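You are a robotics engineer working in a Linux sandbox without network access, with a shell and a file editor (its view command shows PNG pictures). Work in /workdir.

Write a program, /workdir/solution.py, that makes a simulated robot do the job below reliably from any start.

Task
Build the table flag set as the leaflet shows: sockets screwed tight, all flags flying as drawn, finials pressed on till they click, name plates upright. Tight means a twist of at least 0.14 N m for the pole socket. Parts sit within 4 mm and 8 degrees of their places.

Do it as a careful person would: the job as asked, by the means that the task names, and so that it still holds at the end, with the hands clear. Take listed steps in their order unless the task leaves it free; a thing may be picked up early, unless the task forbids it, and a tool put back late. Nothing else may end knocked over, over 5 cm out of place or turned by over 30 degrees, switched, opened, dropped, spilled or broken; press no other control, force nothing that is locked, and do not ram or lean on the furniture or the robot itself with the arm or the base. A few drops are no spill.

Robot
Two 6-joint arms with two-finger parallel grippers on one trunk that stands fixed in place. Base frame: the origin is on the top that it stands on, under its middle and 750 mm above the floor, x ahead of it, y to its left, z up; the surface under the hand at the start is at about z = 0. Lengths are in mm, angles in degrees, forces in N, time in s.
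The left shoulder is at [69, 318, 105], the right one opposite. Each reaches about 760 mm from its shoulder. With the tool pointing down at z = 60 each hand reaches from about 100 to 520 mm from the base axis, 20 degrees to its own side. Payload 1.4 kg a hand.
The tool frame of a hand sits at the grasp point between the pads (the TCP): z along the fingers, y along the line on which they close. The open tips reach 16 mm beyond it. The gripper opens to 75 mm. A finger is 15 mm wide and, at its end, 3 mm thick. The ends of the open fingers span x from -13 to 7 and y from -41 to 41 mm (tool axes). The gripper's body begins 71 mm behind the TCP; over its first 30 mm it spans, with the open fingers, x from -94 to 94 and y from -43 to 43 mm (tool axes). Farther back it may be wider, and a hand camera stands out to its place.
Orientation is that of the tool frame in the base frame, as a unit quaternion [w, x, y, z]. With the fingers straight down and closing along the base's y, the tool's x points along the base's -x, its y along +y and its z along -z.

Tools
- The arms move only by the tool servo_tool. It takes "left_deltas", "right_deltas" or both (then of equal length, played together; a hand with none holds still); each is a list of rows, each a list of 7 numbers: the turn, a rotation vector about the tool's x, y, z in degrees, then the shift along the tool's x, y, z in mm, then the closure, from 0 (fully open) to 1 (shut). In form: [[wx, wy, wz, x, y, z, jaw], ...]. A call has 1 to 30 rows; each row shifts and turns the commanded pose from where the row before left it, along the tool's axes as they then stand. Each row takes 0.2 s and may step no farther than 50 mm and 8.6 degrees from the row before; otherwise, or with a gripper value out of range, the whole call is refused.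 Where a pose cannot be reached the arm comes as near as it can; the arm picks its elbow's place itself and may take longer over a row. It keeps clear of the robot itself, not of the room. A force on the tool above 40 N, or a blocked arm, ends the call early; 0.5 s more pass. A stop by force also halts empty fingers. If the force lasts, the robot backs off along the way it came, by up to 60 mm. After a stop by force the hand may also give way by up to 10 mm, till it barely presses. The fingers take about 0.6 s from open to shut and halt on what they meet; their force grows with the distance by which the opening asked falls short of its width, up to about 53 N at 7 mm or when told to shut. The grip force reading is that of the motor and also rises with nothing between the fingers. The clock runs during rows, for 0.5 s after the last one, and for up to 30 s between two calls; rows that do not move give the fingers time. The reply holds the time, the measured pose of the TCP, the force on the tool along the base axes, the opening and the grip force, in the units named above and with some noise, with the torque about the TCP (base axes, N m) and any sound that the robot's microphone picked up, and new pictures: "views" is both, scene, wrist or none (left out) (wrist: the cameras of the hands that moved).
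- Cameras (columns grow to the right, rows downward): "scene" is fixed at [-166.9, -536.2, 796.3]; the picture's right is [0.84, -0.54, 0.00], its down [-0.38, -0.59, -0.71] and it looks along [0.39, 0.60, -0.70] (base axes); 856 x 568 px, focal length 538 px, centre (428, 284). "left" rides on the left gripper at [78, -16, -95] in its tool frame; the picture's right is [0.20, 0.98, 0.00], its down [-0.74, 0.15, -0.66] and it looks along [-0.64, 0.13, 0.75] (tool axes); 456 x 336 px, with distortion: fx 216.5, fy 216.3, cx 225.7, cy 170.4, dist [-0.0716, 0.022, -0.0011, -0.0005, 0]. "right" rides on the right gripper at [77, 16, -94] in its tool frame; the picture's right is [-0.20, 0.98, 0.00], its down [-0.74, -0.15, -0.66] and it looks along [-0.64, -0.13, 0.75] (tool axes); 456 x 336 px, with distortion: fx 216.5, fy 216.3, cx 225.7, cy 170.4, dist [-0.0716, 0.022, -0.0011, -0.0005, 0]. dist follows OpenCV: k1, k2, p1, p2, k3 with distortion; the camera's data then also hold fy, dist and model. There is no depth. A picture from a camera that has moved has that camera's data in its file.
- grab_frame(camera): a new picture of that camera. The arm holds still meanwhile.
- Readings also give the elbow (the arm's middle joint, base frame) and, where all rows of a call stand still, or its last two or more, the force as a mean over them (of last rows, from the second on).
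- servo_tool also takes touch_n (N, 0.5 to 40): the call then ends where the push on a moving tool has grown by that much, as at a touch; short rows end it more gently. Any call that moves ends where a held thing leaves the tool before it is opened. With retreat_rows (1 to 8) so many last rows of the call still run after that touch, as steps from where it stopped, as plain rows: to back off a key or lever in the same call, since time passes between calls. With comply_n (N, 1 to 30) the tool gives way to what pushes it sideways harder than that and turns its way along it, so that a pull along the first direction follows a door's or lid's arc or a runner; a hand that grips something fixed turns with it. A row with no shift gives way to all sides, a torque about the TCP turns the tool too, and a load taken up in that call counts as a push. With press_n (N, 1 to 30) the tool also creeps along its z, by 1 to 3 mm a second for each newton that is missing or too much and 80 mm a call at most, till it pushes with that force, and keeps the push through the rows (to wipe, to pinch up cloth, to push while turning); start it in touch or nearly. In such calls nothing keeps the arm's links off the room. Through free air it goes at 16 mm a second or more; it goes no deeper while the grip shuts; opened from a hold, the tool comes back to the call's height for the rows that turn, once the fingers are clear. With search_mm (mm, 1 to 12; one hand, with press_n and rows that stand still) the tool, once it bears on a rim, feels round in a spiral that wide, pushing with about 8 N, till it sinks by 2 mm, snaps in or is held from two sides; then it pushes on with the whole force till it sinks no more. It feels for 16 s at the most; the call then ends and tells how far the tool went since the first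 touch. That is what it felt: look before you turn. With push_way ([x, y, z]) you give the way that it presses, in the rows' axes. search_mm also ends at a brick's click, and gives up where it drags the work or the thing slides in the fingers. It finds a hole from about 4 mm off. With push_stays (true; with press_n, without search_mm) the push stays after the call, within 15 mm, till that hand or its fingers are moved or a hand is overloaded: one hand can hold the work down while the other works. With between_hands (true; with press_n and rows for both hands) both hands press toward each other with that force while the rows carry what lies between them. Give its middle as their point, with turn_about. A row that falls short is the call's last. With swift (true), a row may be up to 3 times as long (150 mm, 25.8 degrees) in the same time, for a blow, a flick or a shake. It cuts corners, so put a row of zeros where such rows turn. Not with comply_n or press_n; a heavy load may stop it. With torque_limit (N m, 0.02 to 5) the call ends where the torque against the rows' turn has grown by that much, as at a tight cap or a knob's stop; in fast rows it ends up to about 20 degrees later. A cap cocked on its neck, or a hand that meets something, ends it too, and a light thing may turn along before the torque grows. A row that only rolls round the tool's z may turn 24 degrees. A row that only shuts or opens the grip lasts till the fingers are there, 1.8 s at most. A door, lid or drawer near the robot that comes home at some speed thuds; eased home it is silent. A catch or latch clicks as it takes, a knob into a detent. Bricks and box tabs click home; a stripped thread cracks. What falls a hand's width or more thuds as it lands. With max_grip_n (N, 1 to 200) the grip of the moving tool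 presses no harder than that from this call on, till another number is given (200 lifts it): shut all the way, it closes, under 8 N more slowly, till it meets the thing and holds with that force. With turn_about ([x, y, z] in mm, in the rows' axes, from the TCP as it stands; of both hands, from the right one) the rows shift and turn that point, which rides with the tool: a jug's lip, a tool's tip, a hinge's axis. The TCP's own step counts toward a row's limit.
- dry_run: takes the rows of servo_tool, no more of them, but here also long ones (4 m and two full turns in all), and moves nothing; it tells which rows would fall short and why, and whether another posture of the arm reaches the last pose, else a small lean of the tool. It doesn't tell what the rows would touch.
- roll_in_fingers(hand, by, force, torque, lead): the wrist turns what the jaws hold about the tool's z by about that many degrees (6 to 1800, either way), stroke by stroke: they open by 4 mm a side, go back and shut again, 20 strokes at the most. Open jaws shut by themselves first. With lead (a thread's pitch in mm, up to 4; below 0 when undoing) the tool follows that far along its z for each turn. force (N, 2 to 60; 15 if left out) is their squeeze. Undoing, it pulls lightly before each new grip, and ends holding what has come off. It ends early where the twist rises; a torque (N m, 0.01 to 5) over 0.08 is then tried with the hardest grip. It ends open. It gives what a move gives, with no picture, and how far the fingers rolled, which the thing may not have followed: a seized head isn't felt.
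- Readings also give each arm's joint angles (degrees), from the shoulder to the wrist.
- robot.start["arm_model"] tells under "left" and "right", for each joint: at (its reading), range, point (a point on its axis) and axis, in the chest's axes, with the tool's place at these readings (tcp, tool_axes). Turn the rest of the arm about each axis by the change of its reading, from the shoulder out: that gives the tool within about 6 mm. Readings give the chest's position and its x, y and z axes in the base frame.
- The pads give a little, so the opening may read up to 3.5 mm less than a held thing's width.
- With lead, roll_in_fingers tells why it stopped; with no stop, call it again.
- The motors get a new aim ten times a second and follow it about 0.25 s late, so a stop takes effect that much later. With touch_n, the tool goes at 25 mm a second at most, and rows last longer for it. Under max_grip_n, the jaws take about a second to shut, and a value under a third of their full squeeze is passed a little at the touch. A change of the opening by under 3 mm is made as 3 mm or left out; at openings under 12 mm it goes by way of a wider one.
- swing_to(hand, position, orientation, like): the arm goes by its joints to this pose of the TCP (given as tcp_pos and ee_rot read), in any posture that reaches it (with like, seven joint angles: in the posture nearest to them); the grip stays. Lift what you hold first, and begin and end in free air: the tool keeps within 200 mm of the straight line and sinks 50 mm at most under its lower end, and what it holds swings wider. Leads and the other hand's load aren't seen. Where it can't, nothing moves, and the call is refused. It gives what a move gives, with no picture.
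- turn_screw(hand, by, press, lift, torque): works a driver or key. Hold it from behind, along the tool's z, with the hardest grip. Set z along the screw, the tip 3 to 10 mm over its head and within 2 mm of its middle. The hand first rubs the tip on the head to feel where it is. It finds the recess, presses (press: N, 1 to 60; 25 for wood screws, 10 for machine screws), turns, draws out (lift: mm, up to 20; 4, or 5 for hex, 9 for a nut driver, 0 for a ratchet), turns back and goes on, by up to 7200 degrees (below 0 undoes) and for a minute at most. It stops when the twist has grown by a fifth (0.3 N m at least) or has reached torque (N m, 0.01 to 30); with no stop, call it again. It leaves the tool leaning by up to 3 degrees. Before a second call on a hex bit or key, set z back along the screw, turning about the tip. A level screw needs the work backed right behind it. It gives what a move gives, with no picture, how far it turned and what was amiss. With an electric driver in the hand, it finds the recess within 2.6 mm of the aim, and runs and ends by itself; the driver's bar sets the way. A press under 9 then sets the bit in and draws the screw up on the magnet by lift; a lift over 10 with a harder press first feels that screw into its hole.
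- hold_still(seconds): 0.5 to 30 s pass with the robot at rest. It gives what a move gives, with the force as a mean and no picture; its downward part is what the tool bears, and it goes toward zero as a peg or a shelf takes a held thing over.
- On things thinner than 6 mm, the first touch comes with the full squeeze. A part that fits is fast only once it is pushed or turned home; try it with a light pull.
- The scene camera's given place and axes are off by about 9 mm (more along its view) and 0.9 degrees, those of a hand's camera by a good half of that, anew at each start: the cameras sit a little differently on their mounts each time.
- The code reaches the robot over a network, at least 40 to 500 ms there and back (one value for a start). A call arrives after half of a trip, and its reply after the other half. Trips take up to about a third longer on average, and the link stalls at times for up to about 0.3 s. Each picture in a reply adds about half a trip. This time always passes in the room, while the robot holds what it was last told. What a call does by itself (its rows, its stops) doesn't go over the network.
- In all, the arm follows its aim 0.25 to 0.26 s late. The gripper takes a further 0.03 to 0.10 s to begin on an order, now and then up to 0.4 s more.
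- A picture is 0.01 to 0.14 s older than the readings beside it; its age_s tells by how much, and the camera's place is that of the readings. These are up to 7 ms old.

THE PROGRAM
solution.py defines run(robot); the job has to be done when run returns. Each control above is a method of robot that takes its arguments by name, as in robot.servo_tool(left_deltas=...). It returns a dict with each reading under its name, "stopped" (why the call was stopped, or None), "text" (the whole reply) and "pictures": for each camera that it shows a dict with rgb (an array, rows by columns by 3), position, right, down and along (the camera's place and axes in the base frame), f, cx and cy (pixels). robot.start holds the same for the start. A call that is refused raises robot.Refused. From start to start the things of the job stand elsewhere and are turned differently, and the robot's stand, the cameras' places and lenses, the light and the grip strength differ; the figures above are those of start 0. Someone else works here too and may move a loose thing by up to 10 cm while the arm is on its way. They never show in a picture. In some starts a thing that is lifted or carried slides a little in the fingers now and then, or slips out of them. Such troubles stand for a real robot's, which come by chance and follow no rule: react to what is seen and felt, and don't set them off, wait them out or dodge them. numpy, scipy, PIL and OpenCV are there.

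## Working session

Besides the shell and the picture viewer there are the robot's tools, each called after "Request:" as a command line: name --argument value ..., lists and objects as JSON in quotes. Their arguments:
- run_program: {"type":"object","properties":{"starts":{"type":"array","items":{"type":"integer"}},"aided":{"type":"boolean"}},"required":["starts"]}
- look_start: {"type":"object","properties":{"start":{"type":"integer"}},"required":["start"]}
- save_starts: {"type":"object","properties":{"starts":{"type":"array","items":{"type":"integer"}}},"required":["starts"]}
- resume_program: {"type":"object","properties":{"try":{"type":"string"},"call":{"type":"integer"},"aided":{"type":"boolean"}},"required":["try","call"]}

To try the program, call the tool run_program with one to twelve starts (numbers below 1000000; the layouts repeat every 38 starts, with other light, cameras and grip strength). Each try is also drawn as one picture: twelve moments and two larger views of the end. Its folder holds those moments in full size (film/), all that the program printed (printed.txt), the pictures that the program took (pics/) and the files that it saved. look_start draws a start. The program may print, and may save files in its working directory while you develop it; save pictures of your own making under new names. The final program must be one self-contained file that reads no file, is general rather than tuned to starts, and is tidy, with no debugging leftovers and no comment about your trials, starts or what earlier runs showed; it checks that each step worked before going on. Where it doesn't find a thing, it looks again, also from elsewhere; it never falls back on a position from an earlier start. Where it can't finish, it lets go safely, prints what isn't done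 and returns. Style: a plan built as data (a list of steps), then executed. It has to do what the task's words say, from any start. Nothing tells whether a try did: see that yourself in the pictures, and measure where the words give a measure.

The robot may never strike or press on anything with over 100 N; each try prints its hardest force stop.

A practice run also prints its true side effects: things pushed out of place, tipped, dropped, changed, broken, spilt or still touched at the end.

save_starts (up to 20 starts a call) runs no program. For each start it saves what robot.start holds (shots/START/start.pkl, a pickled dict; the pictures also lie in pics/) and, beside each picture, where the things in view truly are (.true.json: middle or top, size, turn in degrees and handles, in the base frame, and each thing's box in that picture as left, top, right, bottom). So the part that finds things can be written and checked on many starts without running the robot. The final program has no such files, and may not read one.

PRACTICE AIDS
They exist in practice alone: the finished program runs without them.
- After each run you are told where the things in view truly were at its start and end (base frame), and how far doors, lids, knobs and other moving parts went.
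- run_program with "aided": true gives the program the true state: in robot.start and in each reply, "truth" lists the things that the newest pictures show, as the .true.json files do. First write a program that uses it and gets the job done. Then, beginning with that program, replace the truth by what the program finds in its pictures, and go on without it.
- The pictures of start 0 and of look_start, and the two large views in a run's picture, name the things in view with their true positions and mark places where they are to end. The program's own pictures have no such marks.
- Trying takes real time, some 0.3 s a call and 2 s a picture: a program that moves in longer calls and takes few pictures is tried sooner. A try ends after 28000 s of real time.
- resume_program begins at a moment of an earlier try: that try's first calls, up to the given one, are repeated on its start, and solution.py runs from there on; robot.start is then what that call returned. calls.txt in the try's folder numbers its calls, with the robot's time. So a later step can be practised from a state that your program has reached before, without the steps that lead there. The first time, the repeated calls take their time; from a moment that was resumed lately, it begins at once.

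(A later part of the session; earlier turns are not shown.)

View /workdir/v/a.png

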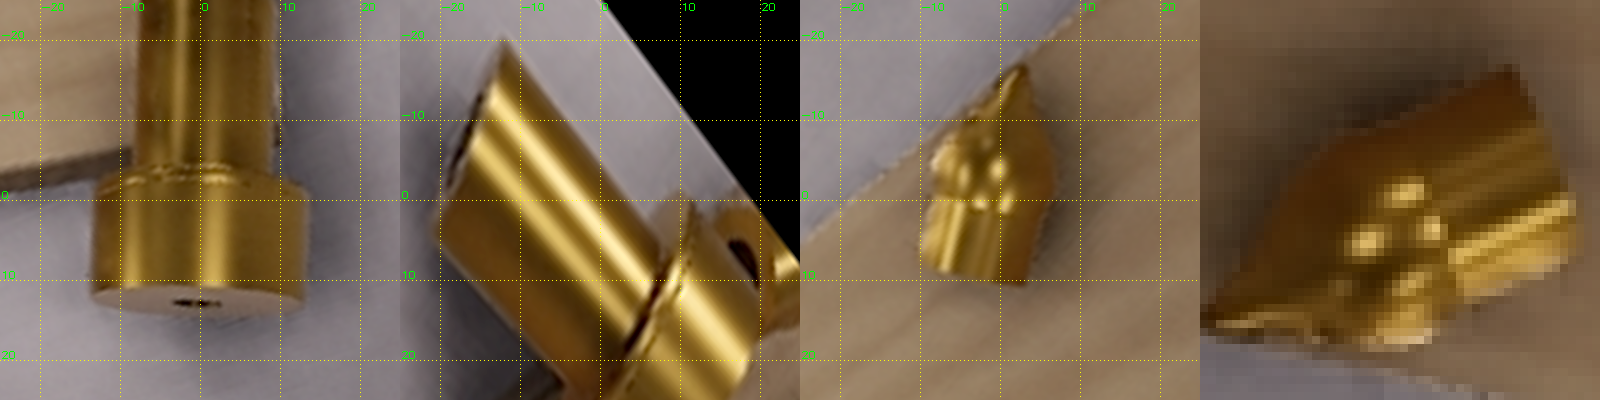

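View /workdir/v/b.png

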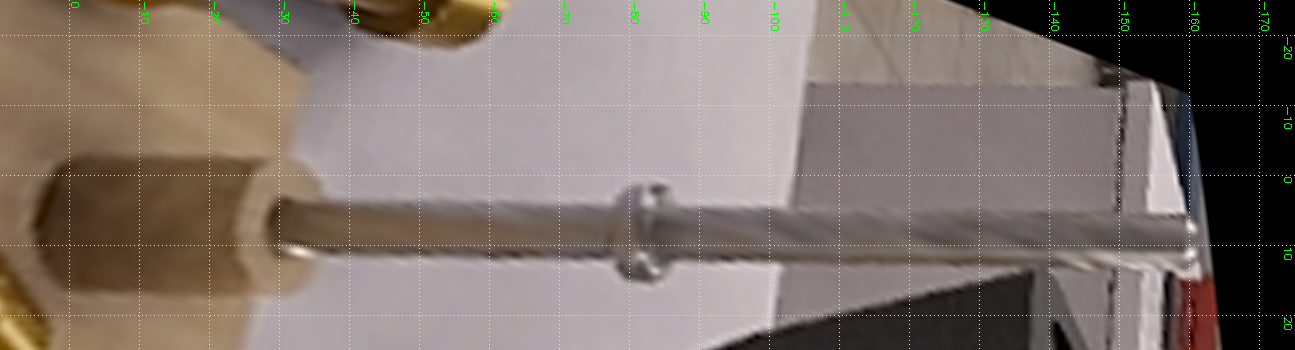

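```bash
cd /workdir; ls; wc -l *.py
```

```text
ba.py
cal0.py
dv.py
e1.py
e2.py
e3.py
e4.py
e5.py
fit.py
kin.py
mont.py
pics
runs
sfm.py
shots
show.py
solution.py
start0
stiff.py
truth.py
v
xlib.py
   54 ba.py
   10 cal0.py
   28 dv.py
   28 e1.py
   36 e2.py
   29 e3.py
   20 e4.py
   24 e5.py
   58 fit.py
   39 kin.py
    8 mont.py
   47 sfm.py
   11 show.py
  112 solution.py
   19 stiff.py
    7 truth.py
   49 xlib.py
  579 total
```

```bash
cd /workdir; cat kin.py xlib.py truth.py show.py dv.py
```

```text
import numpy as np
from scipy.spatial.transform import Rotation as Rot
def rx(a):
    c,s=np.cos(np.radians(a)),np.sin(np.radians(a)); return np.array([[1,0,0],[0,c,-s],[0,s,c]])
def ry(a):
    c,s=np.cos(np.radians(a)),np.sin(np.radians(a)); return np.array([[c,0,s],[0,1,0],[-s,0,c]])
def rz(a):
    c,s=np.cos(np.radians(a)),np.sin(np.radians(a)); return np.array([[c,-s,0],[s,c,0],[0,0,1]])
def qmat(q): return Rot.from_quat([q[1],q[2],q[3],q[0]]).as_matrix()
def matq(R):
    q=Rot.from_matrix(R).as_quat(); return [float(q[3]),float(q[0]),float(q[1]),float(q[2])]
def rvec(R): return np.degrees(Rot.from_matrix(R).as_rotvec())
def rmat(v): return Rot.from_rotvec(np.radians(v)).as_matrix()
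SIDE={'left':1,'right':-1}
G=np.array([60,300,20,105,264,245,60,74,166.3,44,0.])
def canon(hand,j):
    m=-SIDE[hand]; return np.array([m*j[0],j[1],j[3],j[4],m*(j[5]-90),m*j[6]])
def uncanon(hand,q):
    m=-SIDE[hand]; return [float(v) for v in (m*q[0],q[1],0,q[2],q[3],m*q[4]+90,m*q[5])]
def fk(hand,q,G=G):
    R=rz(q[0]); p=np.array([G[0],G[1]*SIDE[hand],G[3]])+R@[G[2],0,0]
    R=R@ry(q[1]); p=p+R@[0,0,G[4]]
    R=R@ry(q[2]); p=p+R@[-G[6],0,G[5]]
    R=R@ry(q[3]); p=p+R@[0,0,G[7]]
    R=R@rx(q[4])@rz(q[5]); return p+R@[G[9],G[10],G[8]],R
def ik(hand,p,R):
    w=p-R@[G[9],G[10],G[8]]-[G[0],G[1]*SIDE[hand],G[3]]
    q1=np.degrees(np.arctan2(w[1],w[0])); M=rz(-q1)@R
    q5=-np.degrees(np.arcsin(M[1,2])); pit=np.arctan2(M[0,2],M[2,2])
    if pit<-1: pit+=2*np.pi
    q6=np.degrees(np.arctan2(M[1,0],M[1,1]))
    r=np.hypot(w[0],w[1])-G[2]-G[7]*np.sin(pit); z=w[2]-G[7]*np.cos(pit)
    a,b=G[4],np.hypot(G[5],G[6]); c=(r*r+z*z-a*a-b*b)/(2*a*b)
    if abs(c)>1: return None
    e=np.arccos(c); q2=np.arctan2(r,z)-np.arctan2(b*np.sin(e),a+b*np.cos(e)); q3=e+np.arctan2(G[6],G[5])
    return np.array([q1,*np.degrees([q2,q3,pit-q2-q3]),q5,q6])
LO=np.array([-148,-88,2,-88,-88,-118.]); HI=np.array([148,118,175,88,88,118.])
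def margin(q): return -99 if q is None else min((q-LO).min(),(HI-q).min())
def tool(yaw=0,tilt=0,side=0): return rz(yaw)@ry(180-tilt)@rx(side)
import pickle,cv2
class X:
    def __init__(s,robot):
        s.r=robot; s.log=[('start',{},robot.start)]; s.last=robot.start
        s.cmd={h:s.pose(h) for h in SIDE}; s.jaw={h:0. for h in SIDE}
    def pose(s,h): return np.array(s.last[h+'_tcp_pos']),qmat(s.last[h+'_ee_rot'])
    def call(s,name,**k):
        r=getattr(s.r,name)(**k); s.log.append((name,k,r))
        if 'left_tcp_pos' in r: s.last=r
        return r
    def rows(s,h,p,R,step=25,deg=6):
        p0,R0=s.cmd[h]; w=rvec(R0.T@R); n=int(max(1,np.ceil(np.linalg.norm(p-p0)/step),np.ceil(np.linalg.norm(w)/deg)))
        out=[]; Rc=R0
        for i in range(n):
            out.append([*map(float,w/n),*map(float,Rc.T@(p-p0)/n),s.jaw[h]]); Rc=Rc@rmat(w/n)
        return out
    def move(s,h,p,R,step=25,deg=6,views='none',**k):
        p=np.array(p,float); rows=s.rows(h,p,R,step,deg)
        while rows:
            r=s.call('servo_tool',**{h+'_deltas':rows[:30]},views=views if len(rows)<=30 else 'none',**k); rows=rows[30:]
            if r['stopped']: print('STOP',r['stopped']); break
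        s.cmd[h]=(p,R); pm,Rm=s.pose(h)
        print(h,'to',p.round(1),'err',(pm-p).round(1),rvec(Rm@R.T).round(1),'F',s.last[h+'_wrist_force'],'w',s.last[h+'_gripper_width'],'t',s.last['clock'])
        return r
    def swing(s,h,p,R):
        p=np.array(p,float); q=ik(h,p,R); print('q',None if q is None else q.round())
        try: r=s.call('swing_to',hand=h,position=[float(v) for v in p],orientation=matq(R),like=uncanon(h,q))
        except s.r.Refused as e: print('refused',e); return
        s.cmd[h]=(p,R); pm,Rm=s.pose(h)
        print(h,'swing',p.round(1),'err',(pm-p).round(1),rvec(Rm@R.T).round(1),r['stopped'],'t',s.last['clock'])
    def grab(s,c,name=None):
        r=s.call('grab_frame',camera=c)
        if name: cv2.imwrite('x_'+name+'.png',r['pictures'][c]['rgb'][...,::-1])
        return r
    def save(s): pickle.dump(s.log,open('log.pkl','wb'))
def jpath(x,h,qs,jaw=None,**k):
    rows=[]; p0,R0=x.cmd[h]
    if jaw is not None: x.jaw[h]=jaw
    for q in qs:
        p,R=fk(h,q); x.cmd[h]=(p0,R0); rows+=x.rows(h,p,R,45,8.3); p0,R0=p,R
    while rows:
        r=x.call('servo_tool',**{h+'_deltas':rows[:30]},views='none',**k); rows=rows[30:]
        if r['stopped']: print('STOP',r['stopped'])
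    x.cmd[h]=(p0,R0); return r
def jmove(x,h,q1,hold=0,**k):
    q0=ik(h,*x.cmd[h]); n=int(np.ceil(np.abs(q1-q0).max()/3.5))+1
    return jpath(x,h,[q0+(q1-q0)*(i+1)/n for i in range(n)]+[q1]*hold,**k)
def qread(x,h): return ik(h,*x.pose(h))
np.set_printoptions(precision=2,suppress=True,linewidth=170)
import json,glob
def things(s):
    out=[]
    for c in ('scene','left','right'):
        for t in json.load(open(f'/workdir/shots/{s}/pics/000_{c}.true.json'))['things']:
            if not any(u['name']==t['name'] and u['centre']==t['centre'] for u in out): out.append(t)
    return out
import sys,cv2
from mont import mont
# show.py out cols scale files...
out,cols,sc=sys.argv[1],int(sys.argv[2]),float(sys.argv[3])
ims=[]
for f in sys.argv[4:]:
    i=cv2.imread(f)
    if i.shape[1]==456: i=cv2.rotate(i,cv2.ROTATE_180)
    i=cv2.resize(i,None,fx=sc,fy=sc,interpolation=cv2.INTER_CUBIC if sc>1 else cv2.INTER_AREA)
    cv2.putText(i,f.split('/')[-1][:-4],(5,18),0,.6,(0,255,255),1); ims.append(i)
cv2.imwrite(out,mont(ims,cols))
from fit import *
import cv2
K=np.array([[216.5,0,225.7],[0,216.3,170.4],[0,0,1]]); D=np.array([-0.0716,0.022,-0.0011,-0.0005,0])
def true_tool(cal,h,r):
    a=cal[h]; q=ik(h,np.array(r[h+'_tcp_pos']),qmat(r[h+'_ee_rot']))[None]
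    _,_,p,R=chain(h,q+a['off']+a['flex']*torque(h,q)); B=rmat(np.r_[a['baser'],0]); o=np.array([60,300*SIDE[h],0])
    return B@(p[0]-o)+o+a['basep'],B@R[0]
def views(run,cal):
    out=[]
    for name,k,r in pickle.load(open(f'runs/{run}/log.pkl','rb')):
        if 'left_tcp_pos' in r: last=r
        if name=='grab_frame' and k['camera']!='scene':
            h=k['camera']; T={s:true_tool(cal,s,last) for s in SIDE}; a=cal[h]; p,R=T[h]
            out.append(dict(h=h,rgb=r['pictures'][h]['rgb'],T=T,w={s:last[s+'_gripper_width'] for s in SIDE},P=p+R@(a['mp']+a['camp']),R=R@rmat(a['camr'])@a['mR']))
    return out
def proj(v,X):
    Y=(X-v['P'])@v['R']; n=Y[...,:2]/Y[...,2:]; r2=(n*n).sum(-1,keepdims=True); x,y=n[...,:1],n[...,1:]
    d=n*(1+D[0]*r2+D[1]*r2*r2)+np.concatenate([2*D[2]*x*y+D[3]*(r2+2*x*x),D[2]*(r2+2*y*y)+2*D[3]*x*y],-1)
    return d*[216.5,216.3]+[225.7,170.4]
def ortho(v,o,ex,ey,xs,ys,s=4):
    a,b=np.meshgrid(np.arange(*xs,1/s),np.arange(*ys,1/s)); uv=proj(v,o+a[...,None]*ex+b[...,None]*ey).astype(np.float32)
    return cv2.remap(np.ascontiguousarray(v['rgb'][...,::-1]),uv[...,0],uv[...,1],cv2.INTER_CUBIC)
def grid(im,xs,ys,s,step=20):
    for x in range(int(np.ceil(xs[0]/step))*step,xs[1],step):
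        u=int((x-xs[0])*s); im[::4,u]=(0,255,255); cv2.putText(im,str(x),(u+1,10),0,.35,(0,255,0),1)
    for y in range(int(np.ceil(ys[0]/step))*step,ys[1],step):
        u=int((y-ys[0])*s); im[u,::4]=(0,255,255); cv2.putText(im,str(y),(1,u-2),0,.35,(0,255,0),1)
    return im
```

```bash
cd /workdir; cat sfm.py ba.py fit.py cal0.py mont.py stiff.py
```

```text
import pickle,cv2,sys,numpy as np,itertools
from kin import *
np.set_printoptions(precision=2,suppress=True,linewidth=170)
K=np.array([[216.5,0,225.7],[0,216.3,170.4],[0,0,1]]); D=np.array([-0.0716,0.022,-0.0011,-0.0005,0])
def load(run):
    log=pickle.load(open(f'runs/{run}/log.pkl','rb')); V=[]; last=None; prev=None
    for name,k,r in log:
        if 'left_tcp_pos' in r: prev=last; last=r
        if name=='grab_frame' and k['camera']!='scene':
            h=k['camera']; c=r['pictures'][h]
            V.append(dict(h=h,rgb=c['rgb'],pos=np.array(c['position']),R=np.array([c['right'],c['down'],c['along']]).T,q=canon(h,last[h+'_joint angles']),
              qprev=canon(h,prev[h+'_joint angles']),p=np.array(last[h+'_tcp_pos']),Rt=qmat(last[h+'_ee_rot']),F=last[h+'_wrist_force'],T=last[h+'_wrist_torque']))
    return V
def tracks(V):
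    masks={}
    for h in SIDE:
        g=np.array([v['rgb'].max(2) for v in V if v['h']==h]); m=(np.percentile(g,70,axis=0)<85).astype(np.uint8)
        masks[h]=255-255*cv2.dilate(m,np.ones((9,9)))
        cv2.imwrite(f'v/mask_{h}.png',masks[h])
    sift=cv2.SIFT_create(1500,contrastThreshold=.02,enable_precise_upscale=True)
    for v in V:
        g=cv2.cvtColor(v['rgb'],cv2.COLOR_RGB2GRAY); kp,d=sift.detectAndCompute(g,masks[v['h']])
        v['uv']=np.array([k.pt for k in kp]); d=np.sqrt(d/d.sum(1,keepdims=True)); v['d']=d
        v['n']=cv2.undistortPoints(v['uv'][:,None],K,D)[:,0]
    par={}
    def find(a):
        while par.setdefault(a,a)!=a: par[a]=par[par[a]]; a=par[a]
        return a
    for i,j in itertools.combinations(range(len(V)),2):
        a,b=V[i],V[j]
        S=a['d']@b['d'].T; k=S.argmax(1); top=np.partition(S,-2,axis=1)[:,-2:]
        ok=(np.sqrt(2-2*np.minimum(top[:,1],1))<.72*np.sqrt(2-2*np.minimum(top[:,0],1)))&(S.argmax(0)[k]==np.arange(len(k)))
        ia=np.nonzero(ok)[0]; ib=k[ia]
        if len(ia)<18: continue
        E,m=cv2.findEssentialMat(a['n'][ia],b['n'][ib],np.eye(3),cv2.RANSAC,.999,.8/216)
        if m is None or m.sum()<15: continue
        for u,w in zip(ia[m[:,0]>0],ib[m[:,0]>0]): par[find((i,u))]=find((j,w))
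    T={}
    for a in list(par): T.setdefault(find(a),[]).append(a)
    T=[t for t in T.values() if len(t)>=3 and len({i for i,_ in t})==len(t)]
    ci=np.array([i for t in T for i,_ in t]); pi=np.array([k for k,t in enumerate(T) for _ in t]); ob=np.array([V[i]['n'][u] for t in T for i,u in t])
    return ci,pi,ob
if __name__=='__main__':
    for run in sys.argv[1:]:
        V=load(run); ci,pi,ob=tracks(V); print(run,len(V),pi.max()+1,len(ci),np.bincount(ci))
        for v in V: del v['d'],v['rgb']
        pickle.dump((V,ci,pi,ob),open(f'v/tr_{run}.pkl','wb'))
import pickle,sys,numpy as np,scipy.sparse as sp
from kin import *
np.set_printoptions(precision=2,suppress=True,linewidth=170)
def triang(P,R,ci,pi,ob):
    d=np.einsum('nij,nj->ni',R[ci],np.c_[ob,np.ones(len(ob))]); d/=np.linalg.norm(d,axis=1)[:,None]
    A=np.eye(3)-d[:,:,None]*d[:,None]; n=pi.max()+1; M=np.zeros((n,3,3)); b=np.zeros((n,3))
    np.add.at(M,pi,A); np.add.at(b,pi,np.einsum('nij,nj->ni',A,P[ci]))
    return np.linalg.solve(M+1e-9*np.eye(3),b[...,None])[...,0]
def ba(posef,x,sig,ci,pi,ob,X=None,sched=(10,5,3,2,1,1,.7,.7,.5,.5,.5,.5),verbose=False):
    """posef(x)->(P,R). inverse-free points; returns x,X,res"""
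    x=x.copy()
    P,R=posef(x)
    if X is None:
        X=triang(P,R,ci,pi,ob)
        first=np.unique(pi,return_index=True)[1]; c=ci[first]; d=np.einsum('nij,nj->ni',R[c],np.c_[ob[first],np.ones(len(c))])
        z=np.einsum('nij,ni->nj',R[c],X-P[c])[:,2]; bad=(z<100)|(z>3000); X[bad]=(P[c]+d*1000)[bad]
    n=len(X); N=len(ci)
    for c in sched:
        P,R=posef(x); nc=len(P)
        Jp=np.zeros((nc,6,len(x)))
        if getattr(posef,'free',0): Jp=np.eye(nc*6).reshape(nc,6,-1)*np.r_[1,1,1,[np.pi/180]*3][None,:,None]
        else:
          for k in range(len(x)):
            y=x.copy(); e=sig[k]*1e-3; y[k]+=e; P2,R2=posef(y); Jp[:,:3,k]=(P2-P)/e; Jp[:,3:,k]=Rot.from_matrix(R2@R.transpose(0,2,1)).as_rotvec()/e
        Jp=Jp.reshape(nc*6,-1)
        d=X[pi]-P[ci]; Y=np.einsum('nij,ni->nj',R[ci],d); z=np.maximum(Y[:,2],30); u=Y[:,:2]/z[:,None]; r=(u-ob)*216.4
        e=np.linalg.norm(r,axis=1); w=1/np.sqrt(1+(e/c)**2)*(Y[:,2]>30)/max(c,.4)
        A=np.zeros((N,2,3)); A[:,0,0]=A[:,1,1]=1; A[:,:,2]=-u; A*=(216.4*w/z)[:,None,None]
        JX=A@R[ci].transpose(0,2,1); JC=np.concatenate([-JX,np.cross(JX,d[:,None,:])],2); rw=r*w[:,None]
        Hxx=np.zeros((n,3,3)); np.add.at(Hxx,pi,JX.transpose(0,2,1)@JX); gx=np.zeros((n,3)); np.add.at(gx,pi,np.einsum('nij,ni->nj',JX,rw))
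        Hxx+=np.eye(3)*(1/(.3*np.linalg.norm(X-[300,0,200],axis=1)+50)**2)[:,None,None]
        Hcc=np.zeros((nc,6,6)); np.add.at(Hcc,ci,JC.transpose(0,2,1)@JC); gc=np.zeros((nc,6)); np.add.at(gc,ci,np.einsum('nij,ni->nj',JC,rw))
        W=JC.transpose(0,2,1)@JX; Hi=np.linalg.inv(Hxx)
        rr=(ci[:,None,None]*6+np.arange(6)[None,:,None]+np.zeros((1,1,3),int)).ravel(); cc=(pi[:,None,None]*3+np.arange(3)[None,None,:]+np.zeros((1,6,1),int)).ravel()
        Ws=sp.csr_matrix((W.ravel(),(rr,cc)),shape=(nc*6,n*3)); WH=sp.csr_matrix(((W@Hi[pi]).ravel(),(rr,cc)),shape=(nc*6,n*3))
        S=sp.block_diag(list(Hcc)).toarray()-(WH@Ws.T).toarray(); g=gc.ravel()-WH@gx.ravel()
        H=Jp.T@S@Jp+np.diag(1/sig**2); dx=-np.linalg.solve(H,Jp.T@g+x/sig**2); x+=dx
        X=X-np.einsum('nij,nj->ni',Hi,gx+(Ws.T@(Jp@dx)).reshape(n,3))
        if verbose: print(c,np.median(e),np.mean(e<1))
    return x,X,e,H,S
def freepose(V):
    P0=np.array([v['pos'] for v in V]); R0=np.array([Rot.from_matrix(v['R']).as_matrix() for v in V])
    def f(x):
        x=x.reshape(-1,6); return P0+x[:,:3],Rot.from_rotvec(np.radians(x[:,3:])).as_matrix()@R0
    f.free=1
    return f
if __name__=='__main__':
    for run in sys.argv[1:]:
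        V,ci,pi,ob=pickle.load(open(f'v/tr_{run}.pkl','rb')); f=freepose(V)
        x,X,e,H,S=ba(f,np.zeros(6*len(V)),np.tile([8,8,8,3,3,3.],len(V)),ci,pi,ob,sched=(20,15,10,8,5,5,3,3,2,2,1,1,1,.7,.7,.5,.5,.5,.5,.5,.5,.5))
        print(run,np.median(e),np.mean(e<1)); x=x.reshape(-1,6)
        for h in SIDE:
            m=np.array([v['h']==h for v in V]); print(h,x[m].mean(0),x[m].std(0))
        pickle.dump((f(x),X,e,S),open(f'v/free_{run}.pkl','wb'))
from ba import *
def chain(h,q,base=None,dG=None):
    """vectorised fk: returns joint points, axes, tcp, R"""
    g=G if dG is None else G+dG
    n=len(q); E=lambda ax,a: Rot.from_rotvec(np.radians(a)[:,None]*np.eye(3)[ax]).as_matrix()
    R=E(2,q[:,0]); p0=np.tile([g[0],g[1]*SIDE[h],g[3]],(n,1)); pts=[p0]; ax=[R[:,:,2]]
    p=p0+R@[g[2],0,0]; pts.append(p); ax.append(R[:,:,1]); R=R@E(1,q[:,1]); p=p+R@[0,0,g[4]]
    pts.append(p); ax.append(R[:,:,1]); R=R@E(1,q[:,2]); p=p+R@[-g[6],0,g[5]]
    pts.append(p); ax.append(R[:,:,1]); R=R@E(1,q[:,3]); p=p+R@[0,0,g[7]]
    pts.append(p); ax.append(R[:,:,0]); R=R@E(0,q[:,4]); pts.append(p); ax.append(R[:,:,2]); R=R@E(2,q[:,5])
    return np.array(pts),np.array(ax),p+R@[g[9],g[10],g[8]],R
def torque(h,q):
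    pts,ax,p,R=chain(h,q)
    ms=[(1,1.3,(pts[1]+pts[2])/2),(2,.95,(pts[2]+pts[3])/2),(3,.46,(pts[3]+pts[4])/2),(4,.35,pts[4]),(5,.75,pts[4]+R@[5,0,65])]
    t=np.zeros((len(q),6))
    for j in range(6):
        for k,m,c in ms:
            if k>=j: t[:,j]+=(np.cross((c-pts[j])/1e3,[0,0,-9.81*m])*ax[j]).sum(1)
    return t
GR={'off':[2]*6,'camp':[4]*3,'camr':[.5]*3,'flex':[.3,.3,.3,1,1,1],'lash':[.5]*6,'dir':[.3]*6,'geo':[0.001,0.001,1,.001,2,2,2,2,.001,.001,.001],'basep':[3]*3,'baser':[.5]*2,'gain':[.02]*6,'sin':[.5]*6,'cos':[.5]*6}
def model(V,groups):
    idx={h:np.array([i for i,v in enumerate(V) if v['h']==h]) for h in SIDE}; D={}
    for h in SIDE:
        W=[V[i] for i in idx[h]]; p=np.array([v['p'] for v in W]); Rt=np.array([v['Rt'] for v in W]); Rc=np.array([v['R'] for v in W]); pc=np.array([v['pos'] for v in W])
        mR=Rot.from_matrix(Rt.transpose(0,2,1)@Rc).mean().as_matrix(); mp=np.einsum('nij,ni->nj',Rt,pc-p).mean(0)
        q=np.array([ik(h,c-R@mR.T@mp,Rot.from_matrix(R@mR.T).as_matrix()) for c,R in zip(pc,Rc)])
        D[h]=(q,torque(h,q),np.sign(q-np.array([v['qprev'] for v in W])),mp,mR)
    sig=np.concatenate([GR[g] for g in groups]*2).astype(float)
    def unpack(x):
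        o={};k=0
        for h in SIDE:
            o[h]={g:np.zeros(len(GR[g])) for g in GR}
            for g in groups: o[h][g]=x[k:k+len(GR[g])]; k+=len(GR[g])
        return o
    def f(x):
        P=np.zeros((len(V),3)); R=np.zeros((len(V),3,3))
        for h,a in unpack(x).items():
            q,t,s,mp,mR=D[h]
            _,_,p,Rt=chain(h,q+a['off']+a['flex']*t+a['lash']*np.tanh(t/.05)+a['dir']*s+a['gain']*q+a['sin']*np.sin(np.radians(q))+a['cos']*np.cos(np.radians(q)),dG=a['geo'])
            B=rmat(np.r_[a['baser'],0]); o=np.array([60,300*SIDE[h],0]); p=(p-o)@B.T+o+a['basep']; Rt=B@Rt
            P[idx[h]]=p+Rt@(mp+a['camp']); R[idx[h]]=Rt@rmat(a['camr'])@mR
        return P,R
    f.D=D; f.idx=idx
    return f,sig,unpack
def resid(f,x,free):
    P,R=f(x); Pf,Rf=free
    Q=Rot.from_matrix(R@Rf.transpose(0,2,1)).mean().as_matrix(); A=(Pf-Pf.mean(0))@Q.T; s=(A*(P-P.mean(0))).sum()/(A*A).sum()
    return A*s+P.mean(0)-P,rvec(Q@Rf@R.transpose(0,2,1))
if __name__=='__main__':
  for run in sys.argv[1:]:
    V,ci,pi,ob=pickle.load(open(f'v/tr_{run}.pkl','rb')); free,X0,e0,S=pickle.load(open(f'v/free_{run}.pkl','rb'))
    good=e0<1.2; cnt=np.bincount(pi[good],minlength=pi.max()+1); good&=cnt[pi]>=3; u,pi2=np.unique(pi[good],return_inverse=True); ci2=ci[good]; ob2=ob[good]
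    b=['off','camp','camr']
    for groups in (b,b+['flex'],b+['flex','lash'],b+['flex','dir'],b+['flex','geo','basep','baser'],b+['flex','gain'],b+['flex','sin','cos'],list(GR)):
        f,sig,un=model(V,groups); x,X,e,H,S=ba(f,np.zeros(len(sig)),sig,ci2,pi2,ob2,X=X0[u].copy(),sched=(20,10,5,5,3,2,1,1,1,1))
        dp,dr=resid(f,x,free); print(run,groups[3:],'%.3f'%np.median(e),dp.std(0),dr.std(0))
        if groups in (b+['flex','lash'],list(GR)):
            for h,a in un(x).items(): print('   ',h,*[f'{g}={a[g]}' for g in groups])
from fit import *
import pickle
for run in sys.argv[1:]:
    V,ci,pi,ob=pickle.load(open(f'v/tr_{run}.pkl','rb')); free,X0,e0,S=pickle.load(open(f'v/free_{run}.pkl','rb'))
    good=e0<1.2; cnt=np.bincount(pi[good],minlength=pi.max()+1); good&=cnt[pi]>=3; u,pi2=np.unique(pi[good],return_inverse=True)
    groups=['off','camp','camr','flex','dir','basep','baser']
    f,sig,un=model(V,groups); x,X,e,H,S=ba(f,np.zeros(len(sig)),sig,ci[good],pi2,ob[good],X=X0[u].copy(),sched=(20,10,5,5,3,2,1,1,1,1))
    o=un(x)
    for h in SIDE: o[h]['mp'],o[h]['mR']=f.D[h][3:]; print(h,*[f'{g}={o[h][g]}' for g in groups+['mp']])
    pickle.dump(o,open(f'v/cal_{run}.pkl','wb'))
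import cv2,numpy as np,sys
def mont(ims,cols):
    h=max(i.shape[0] for i in ims); w=max(i.shape[1] for i in ims)
    rows=(len(ims)+cols-1)//cols
    o=np.zeros((rows*h,cols*w,3),np.uint8)
    for k,i in enumerate(ims):
        o[k//cols*h:k//cols*h+i.shape[0],k%cols*w:k%cols*w+i.shape[1]]=i
    return o
from fit import *
for run in ('004_start0','004_start16'):
  log=pickle.load(open(f'runs/{run}/log.pkl','rb'))
  for h in SIDE:
    p,R=np.array(log[0][2][h+'_tcp_pos']),qmat(log[0][2][h+'_ee_rot']); E=[];T=[];S=[];Q=[]
    for name,k,r in log[1:]:
        if h+'_deltas' not in k: continue
        qs=[ik(h,p,R)]
        for row in k[h+'_deltas']: p=p+R@row[3:6]; R=R@rmat(row[:3]); qs.append(ik(h,p,R))
        if np.abs(k[h+'_deltas'][-1][:6]).max()>0: continue
        q=canon(h,r[h+'_joint angles']); pts,ax,tp,_=chain(h,q[None]); pts,ax=pts[:,0],ax[:,0]
        tau=np.cross(ax,(tp[0]-pts)/1e3)@r[h+'_wrist_force']+ax@r[h+'_wrist_torque']
        E.append(q-qs[-1]); T.append(tau); S.append(np.sign(qs[-1]-qs[0])); Q.append(q)
    E,T,S,Q=map(np.array,(E,T,S,Q)); g=torque(h,Q)
    print(run,h,len(E))
    for j in range(6):
        A=np.c_[np.radians(E[:,j]),np.ones(len(E)),g[:,j]]; c=np.linalg.lstsq(A,T[:,j],rcond=None)[0]
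        B=np.c_[S[:,j],np.ones(len(E)),g[:,j]]; b=np.linalg.lstsq(B,E[:,j],rcond=None)[0]
        print('  ',j+1,'K,c,g',c,'res %.3f'%(A@c-T[:,j]).std(),'| err~dir,c,g',b,'res %.2f'%(B@b-E[:,j]).std(),'tau std %.2f'%T[:,j].std())
```

```bash
cd /workdir; cat e2.py; python -c "
from truth import *
for t in things(0): print(t)
"; ls runs; ls v | head -80
```

```text
def jmove(x,h,q1):
    q0=ik(h,*x.cmd[h]); n=int(np.ceil(np.abs(q1-q0).max()/3.5))+1
    pts=[fk(h,q0+(q1-q0)*(i+1)/n) for i in range(n)]
    rows=[]; p0,R0=x.cmd[h]
    for p,R in pts:
        rows.append([*map(float,rvec(R0.T@R)),*map(float,R0.T@(p-p0)),x.jaw[h]]); p0,R0=p,R
    rows+=[[0,0,0,0,0,0,x.jaw[h]]]*2
    while rows:
        r=x.call('servo_tool',**{h+'_deltas':rows[:30]},views='none'); rows=rows[30:]
        if r['stopped']: print('STOP',r['stopped'])
    x.cmd[h]=(p0,R0); print(h,q1.round(),(canon(h,r[h+'_joint angles'])-q1).round(1),(x.pose(h)[0]-p0).round(1))
BODY=np.array([[a,b,c] for a in (-94,94) for b in (-50,50) for c in (-71,-120)]+[[0,40,16],[0,-40,16]])
def okq(h,q):
    p,R=fk(h,q); P=BODY@R.T+p
    y=P[:,1]*SIDE[h]
    return P[:,2].min()>85 and (P[:,0]-0.3*P[:,2]).max()<410 and P[:,0].min()>80 and y.min()>-130 and (h=='right' or (P[:,2][y>400]>200).all())
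def run(robot):
    x=X(robot); rng=np.random.default_rng(int(abs(robot.start['left_tcp_pos'][0])*10))
    try:
        x.move('left',[x.cmd['left'][0][0],x.cmd['left'][0][1],150],x.cmd['left'][1])
        q=ik('left',*x.cmd['left']); q[1:4]=[0,85,60]; jmove(x,'left',q)
        q=ik('right',*x.cmd['right']); q[1:4]=[0,85,60]; jmove(x,'right',q)
        for h in ('right','left'):
            home=ik(h,*x.cmd[h]); q=home.copy(); q[0]=0; jmove(x,h,q)
            n=0
            while n<45:
                q0=ik(h,*x.cmd[h]); q=q0+rng.normal(size=6)*[25,20,20,25,30,45]
                if margin(q)<8 or abs(q[4])>70: continue
                if not all(okq(h,q0+(q-q0)*t) for t in np.linspace(.1,1,10)): continue
                p,R=fk(h,q); c=p+R@[78,0,-95]; d=R@[-.55,0,.83]
                to=np.array([470,120,60])-c
                if d@to/np.linalg.norm(to)<.8: continue
                jmove(x,h,q); x.grab(h); n+=1
            q=home.copy(); q[0]=0; jmove(x,h,q); jmove(x,h,home)
        x.grab('scene')
    finally: x.save()
{'name': 'flag set base', 'centre': [219.0, 100.0, 17.0], 'size': [330.0, 90.0, 33.0], 'yaw': -174.0, 'tilt': 0, 'foot_top_z': [0.0, 33.0], 'box': [332, 256, 489, 359]}
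{'name': 'flag pole', 'centre': [238.0, 465.0, 87.0], 'size': [14.0, 14.0, 158.0], 'yaw': -90.0, 'tilt': 0, 'foot_top_z': [8.0, 166.0], 'box': [334, 152, 344, 201]}
{'name': 'chinese table flag', 'centre': [247.0, -346.0, 4.0], 'size': [98.0, 15.0, 60.0], 'yaw': -171.0, 'tilt': 90, 'foot_top_z': [-7.0, 16.0], 'box': [545, 442, 615, 511]}
{'name': 'flag pole', 'centre': [298.0, 465.0, 87.0], 'size': [14.0, 14.0, 158.0], 'yaw': -90.0, 'tilt': 0, 'foot_top_z': [8.0, 166.0], 'box': [358, 144, 366, 194]}
{'name': 'office flag', 'centre': [239.0, -163.0, 12.0], 'size': [98.0, 15.0, 60.0], 'yaw': -144.0, 'tilt': 90, 'foot_top_z': [1.0, 24.0], 'box': [479, 363, 515, 414]}
{'name': 'flag pole', 'centre': [358.0, 465.0, 87.0], 'size': [14.0, 14.0, 158.0], 'yaw': -90.0, 'tilt': 0, 'foot_top_z': [8.0, 166.0], 'box': [381, 138, 387, 186]}
{'name': 'german table flag', 'centre': [376.0, -219.0, 12.0], 'size': [98.0, 15.0, 60.0], 'yaw': 120.0, 'tilt': 90, 'foot_top_z': [1.0, 24.0], 'box': [569, 370, 615, 403]}
{'name': 'china name plate', 'centre': [298.0, -285.0, 25.0], 'size': [90.0, 4.0, 34.0], 'yaw': 0.0, 'tilt': 0, 'foot_top_z': [8.0, 42.0], 'box': [557, 405, 602, 441]}
{'name': 'germany name plate', 'centre': [298.0, -250.0, 25.0], 'size': [90.0, 4.0, 34.0], 'yaw': 0.0, 'tilt': 0, 'foot_top_z': [8.0, 42.0], 'box': [543, 390, 587, 425]}
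{'name': 'pole socket', 'centre': [187.0, 399.0, 17.0], 'size': [28.0, 28.0, 38.0], 'yaw': -153.0, 'tilt': 120, 'foot_top_z': [-4.0, 39.0], 'box': [329, 218, 345, 237]}
{'name': 'finial', 'centre': [383.0, 323.0, 16.0], 'size': [17.0, 17.0, 28.0], 'yaw': 55.0, 'tilt': 86, 'foot_top_z': [5.0, 28.0], 'box': [418, 214, 430, 222]}
{'name': 'pole socket', 'centre': [174.0, 508.0, 12.0], 'size': [28.0, 28.0, 38.0], 'yaw': -162.0, 'tilt': 101, 'foot_top_z': [-8.0, 33.0], 'box': [306, 198, 319, 215]}
{'name': 'finial', 'centre': [202.0, 450.0, 16.0], 'size': [17.0, 17.0, 28.0], 'yaw': -22.0, 'tilt': 86, 'foot_top_z': [5.0, 28.0], 'box': [329, 211, 337, 221]}
{'name': 'pole socket', 'centre': [191.0, 294.0, 16.0], 'size': [28.0, 28.0, 38.0], 'yaw': 174.0, 'tilt': 83, 'foot_top_z': [0.0, 32.0], 'box': [347, 246, 367, 261]}
{'name': 'finial', 'centre': [256.0, 432.0, 16.0], 'size': [17.0, 17.0, 28.0], 'yaw': -6.0, 'tilt': 86, 'foot_top_z': [5.0, 28.0], 'box': [352, 206, 359, 215]}
{'name': 'yellow lead', 'centre': [453.0, -285.0, 7.0], 'corners': [[453.0, -462.0, 11.0], [453.0, -462.0, 11.0], [453.0, -108.0, 11.0], [453.0, -108.0, 11.0]], 'top_z': 11.0, 'box': [610, 358, 729, 466]}
003_start0
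004_start0
004_start16
005_start0
006_start0
007_start0
008_start0
009_start0
a.png
b.png
c.png
cal_004_start0.pkl
cal_004_start16.pkl
free_004_start0.pkl
free_004_start16.pkl
mask_left.png
mask_right.png
med_004_start0_left.png
med_004_start0_right.png
med_004_start16_left.png
med_004_start16_right.png
sc0.png
sc12.png
sc16.png
sc20.png
sc23.png
sc24.png
sc28.png
sc32.png
sc36.png
sc4.png
sc8.png
tr_004_start0.pkl
tr_004_start16.pkl
```

View /workdir/start0/pics/000_scene.png

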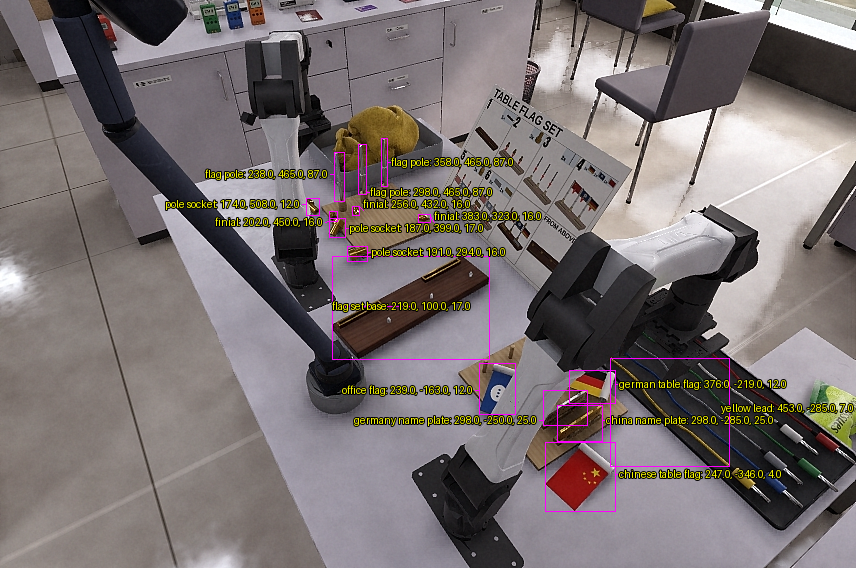

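```bash
cd /workdir; ls runs/003_start0 runs/003_start0/pics runs/009_start0 runs/009_start0/pics runs/008_start0/pics | head -120; cat e1.py; cat e5.py
```

```text
runs/003_start0:
calls.txt
film
film.png
log.pkl
pics
printed.txt
solution.py
x_base1.png
x_fin1.png
x_flags1.png
x_flags2.png
x_grip1.png
x_grip2.png
x_leaf1.png
x_leaf2.png
x_leaf3.png
x_leaf4.png
x_leaf5.png
x_plate1.png
x_plate2.png
x_pole1.png
x_scene.png
x_sock1.png
x_sock2.png

runs/003_start0/pics:
000_left.json
000_left.png
000_right.json
000_right.png
000_scene.json
000_scene.png
004_left.json
004_left.png
006_left.json
006_left.png
008_left.json
008_left.png
011_left.json
011_left.png
013_left.json
013_left.png
015_left.json
015_left.png
018_left.json
018_left.png
020_left.json
020_left.png
024_left.json
024_left.png
026_left.json
026_left.png
030_right.json
030_right.png
032_right.json
032_right.png
035_right.json
035_right.png
038_right.json
038_right.png
043_left.json
043_left.png
045_left.json
045_left.png
046_scene.json
046_scene.png

runs/008_start0/pics:
000_left.json
000_left.png
000_right.json
000_right.png
000_scene.json
000_scene.png
008_left.json
008_left.png
012_left.json
012_left.png
014_left.json
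014_left.png
017_left.json
017_left.png
020_left.json
020_left.png
022_left.json
022_left.png
025_left.json
025_left.png
027_left.json
027_left.png
030_left.json
030_left.png
032_left.json
032_left.png
035_left.json
035_left.png
037_left.json
037_left.png
040_left.json
040_left.png
041_right.json
041_right.png
045_left.json
045_left.png
047_left.json
047_left.png
050_left.json
050_left.png
053_left.json
053_left.png
055_left.json
055_left.png
058_left.json
058_left.png
060_left.json
060_left.png
063_left.json
063_left.png
065_left.json
def run(robot):
    x=X(robot)
    try:
        print(robot.start.get('truth'))
        x.move('left',[188,630,230],tool(60,30))
        x.swing('left',[380,200,230],tool(-20,50))
        r=x.grab('left','leaf1'); print(r.keys()); print(r['text']); print(r.get('truth'))
        x.move('left',[430,170,200],tool(-20,30)); x.grab('left','leaf2')
        x.move('left',[430,130,200],tool(-20,10)); x.grab('left','leaf3')
        x.move('left',[400,100,130],tool(-20,10)); x.grab('left','leaf4')
        x.move('left',[380,40,110],tool(-20,10)); x.grab('left','leaf5')
        x.move('left',[300,150,120],tool(-20,-10)); x.grab('left','base1')
        x.move('left',[220,270,80],tool(0,0)); x.grab('left','sock1')
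        x.move('left',[191,294,45],tool(0,0)); x.grab('left','sock2')
        x.move('left',[220,270,80],tool(0,0))
        x.move('left',[383,310,45],tool(0,0)); x.grab('left','fin1')
        x.move('left',[320,330,100],tool(60,10)); x.grab('left','pole1')
        x.move('left',[300,250,150],tool(0,10))
        x.move('right',[330,-230,150],tool(0,0)); x.grab('right','flags1')
        x.move('right',[280,-180,90],tool(0,0)); x.grab('right','flags2')
        x.move('right',[300,-330,100],tool(60,0)); x.grab('right','plate1')
        x.move('right',[300,-230,100],tool(-60,0)); x.grab('right','plate2')
        x.move('right',[300,-200,150],tool(0,0))
        x.move('right',[330,-120,130],tool(0,0))
        x.move('left',[300,150,170],tool(-90,20)); x.grab('left','grip1')
        x.move('right',[330,-120,130],tool(80,0)); x.grab('left','grip2')
        x.grab('scene','scene')
    finally: x.save()
def run(robot):
    x=X(robot)
    try:
        x.move('left',[188,630,150],x.cmd['left'][1])
        q=ik('left',*x.cmd['left']); q[1:4]=[-10,85,40]; jmove(x,'left',q); q[0]=0; jmove(x,'left',q)
        q=ik('right',*x.cmd['right']); q[1:4]=[-10,85,60]; jmove(x,'right',q)

        jmove(x,"left",ik("left",np.array([235,190,235.]),tool(-60,38)),1)
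        c=np.array([350,-10,175.])
        for jaw in (0,1):
            x.jaw['right']=jaw
            for roll in (-110,-85,-55,-30,0,30,55,85,110):
                for yaw,tilt in ((45,50),):
                    R0=tool(yaw,tilt); R=R0@rz(roll); p=c+R@[44,0,60]
                    q=ik('right',p,R); print(q,margin(q))
                    if margin(q)<2: continue
                    jmove(x,'right',q,1); x.grab('left')
            for roll in (110,85,55,30,0,-30,-55,-85,-110):
                for yaw,tilt in ((20,10),):
                    R0=tool(yaw,tilt); R=R0@rz(roll+20); p=c+R@[44,0,60]
                    q=ik('right',p,R); print(q,margin(q))
                    if margin(q)<2: continue
                    jmove(x,'right',q,1); x.grab('left')
    finally: x.save()
```

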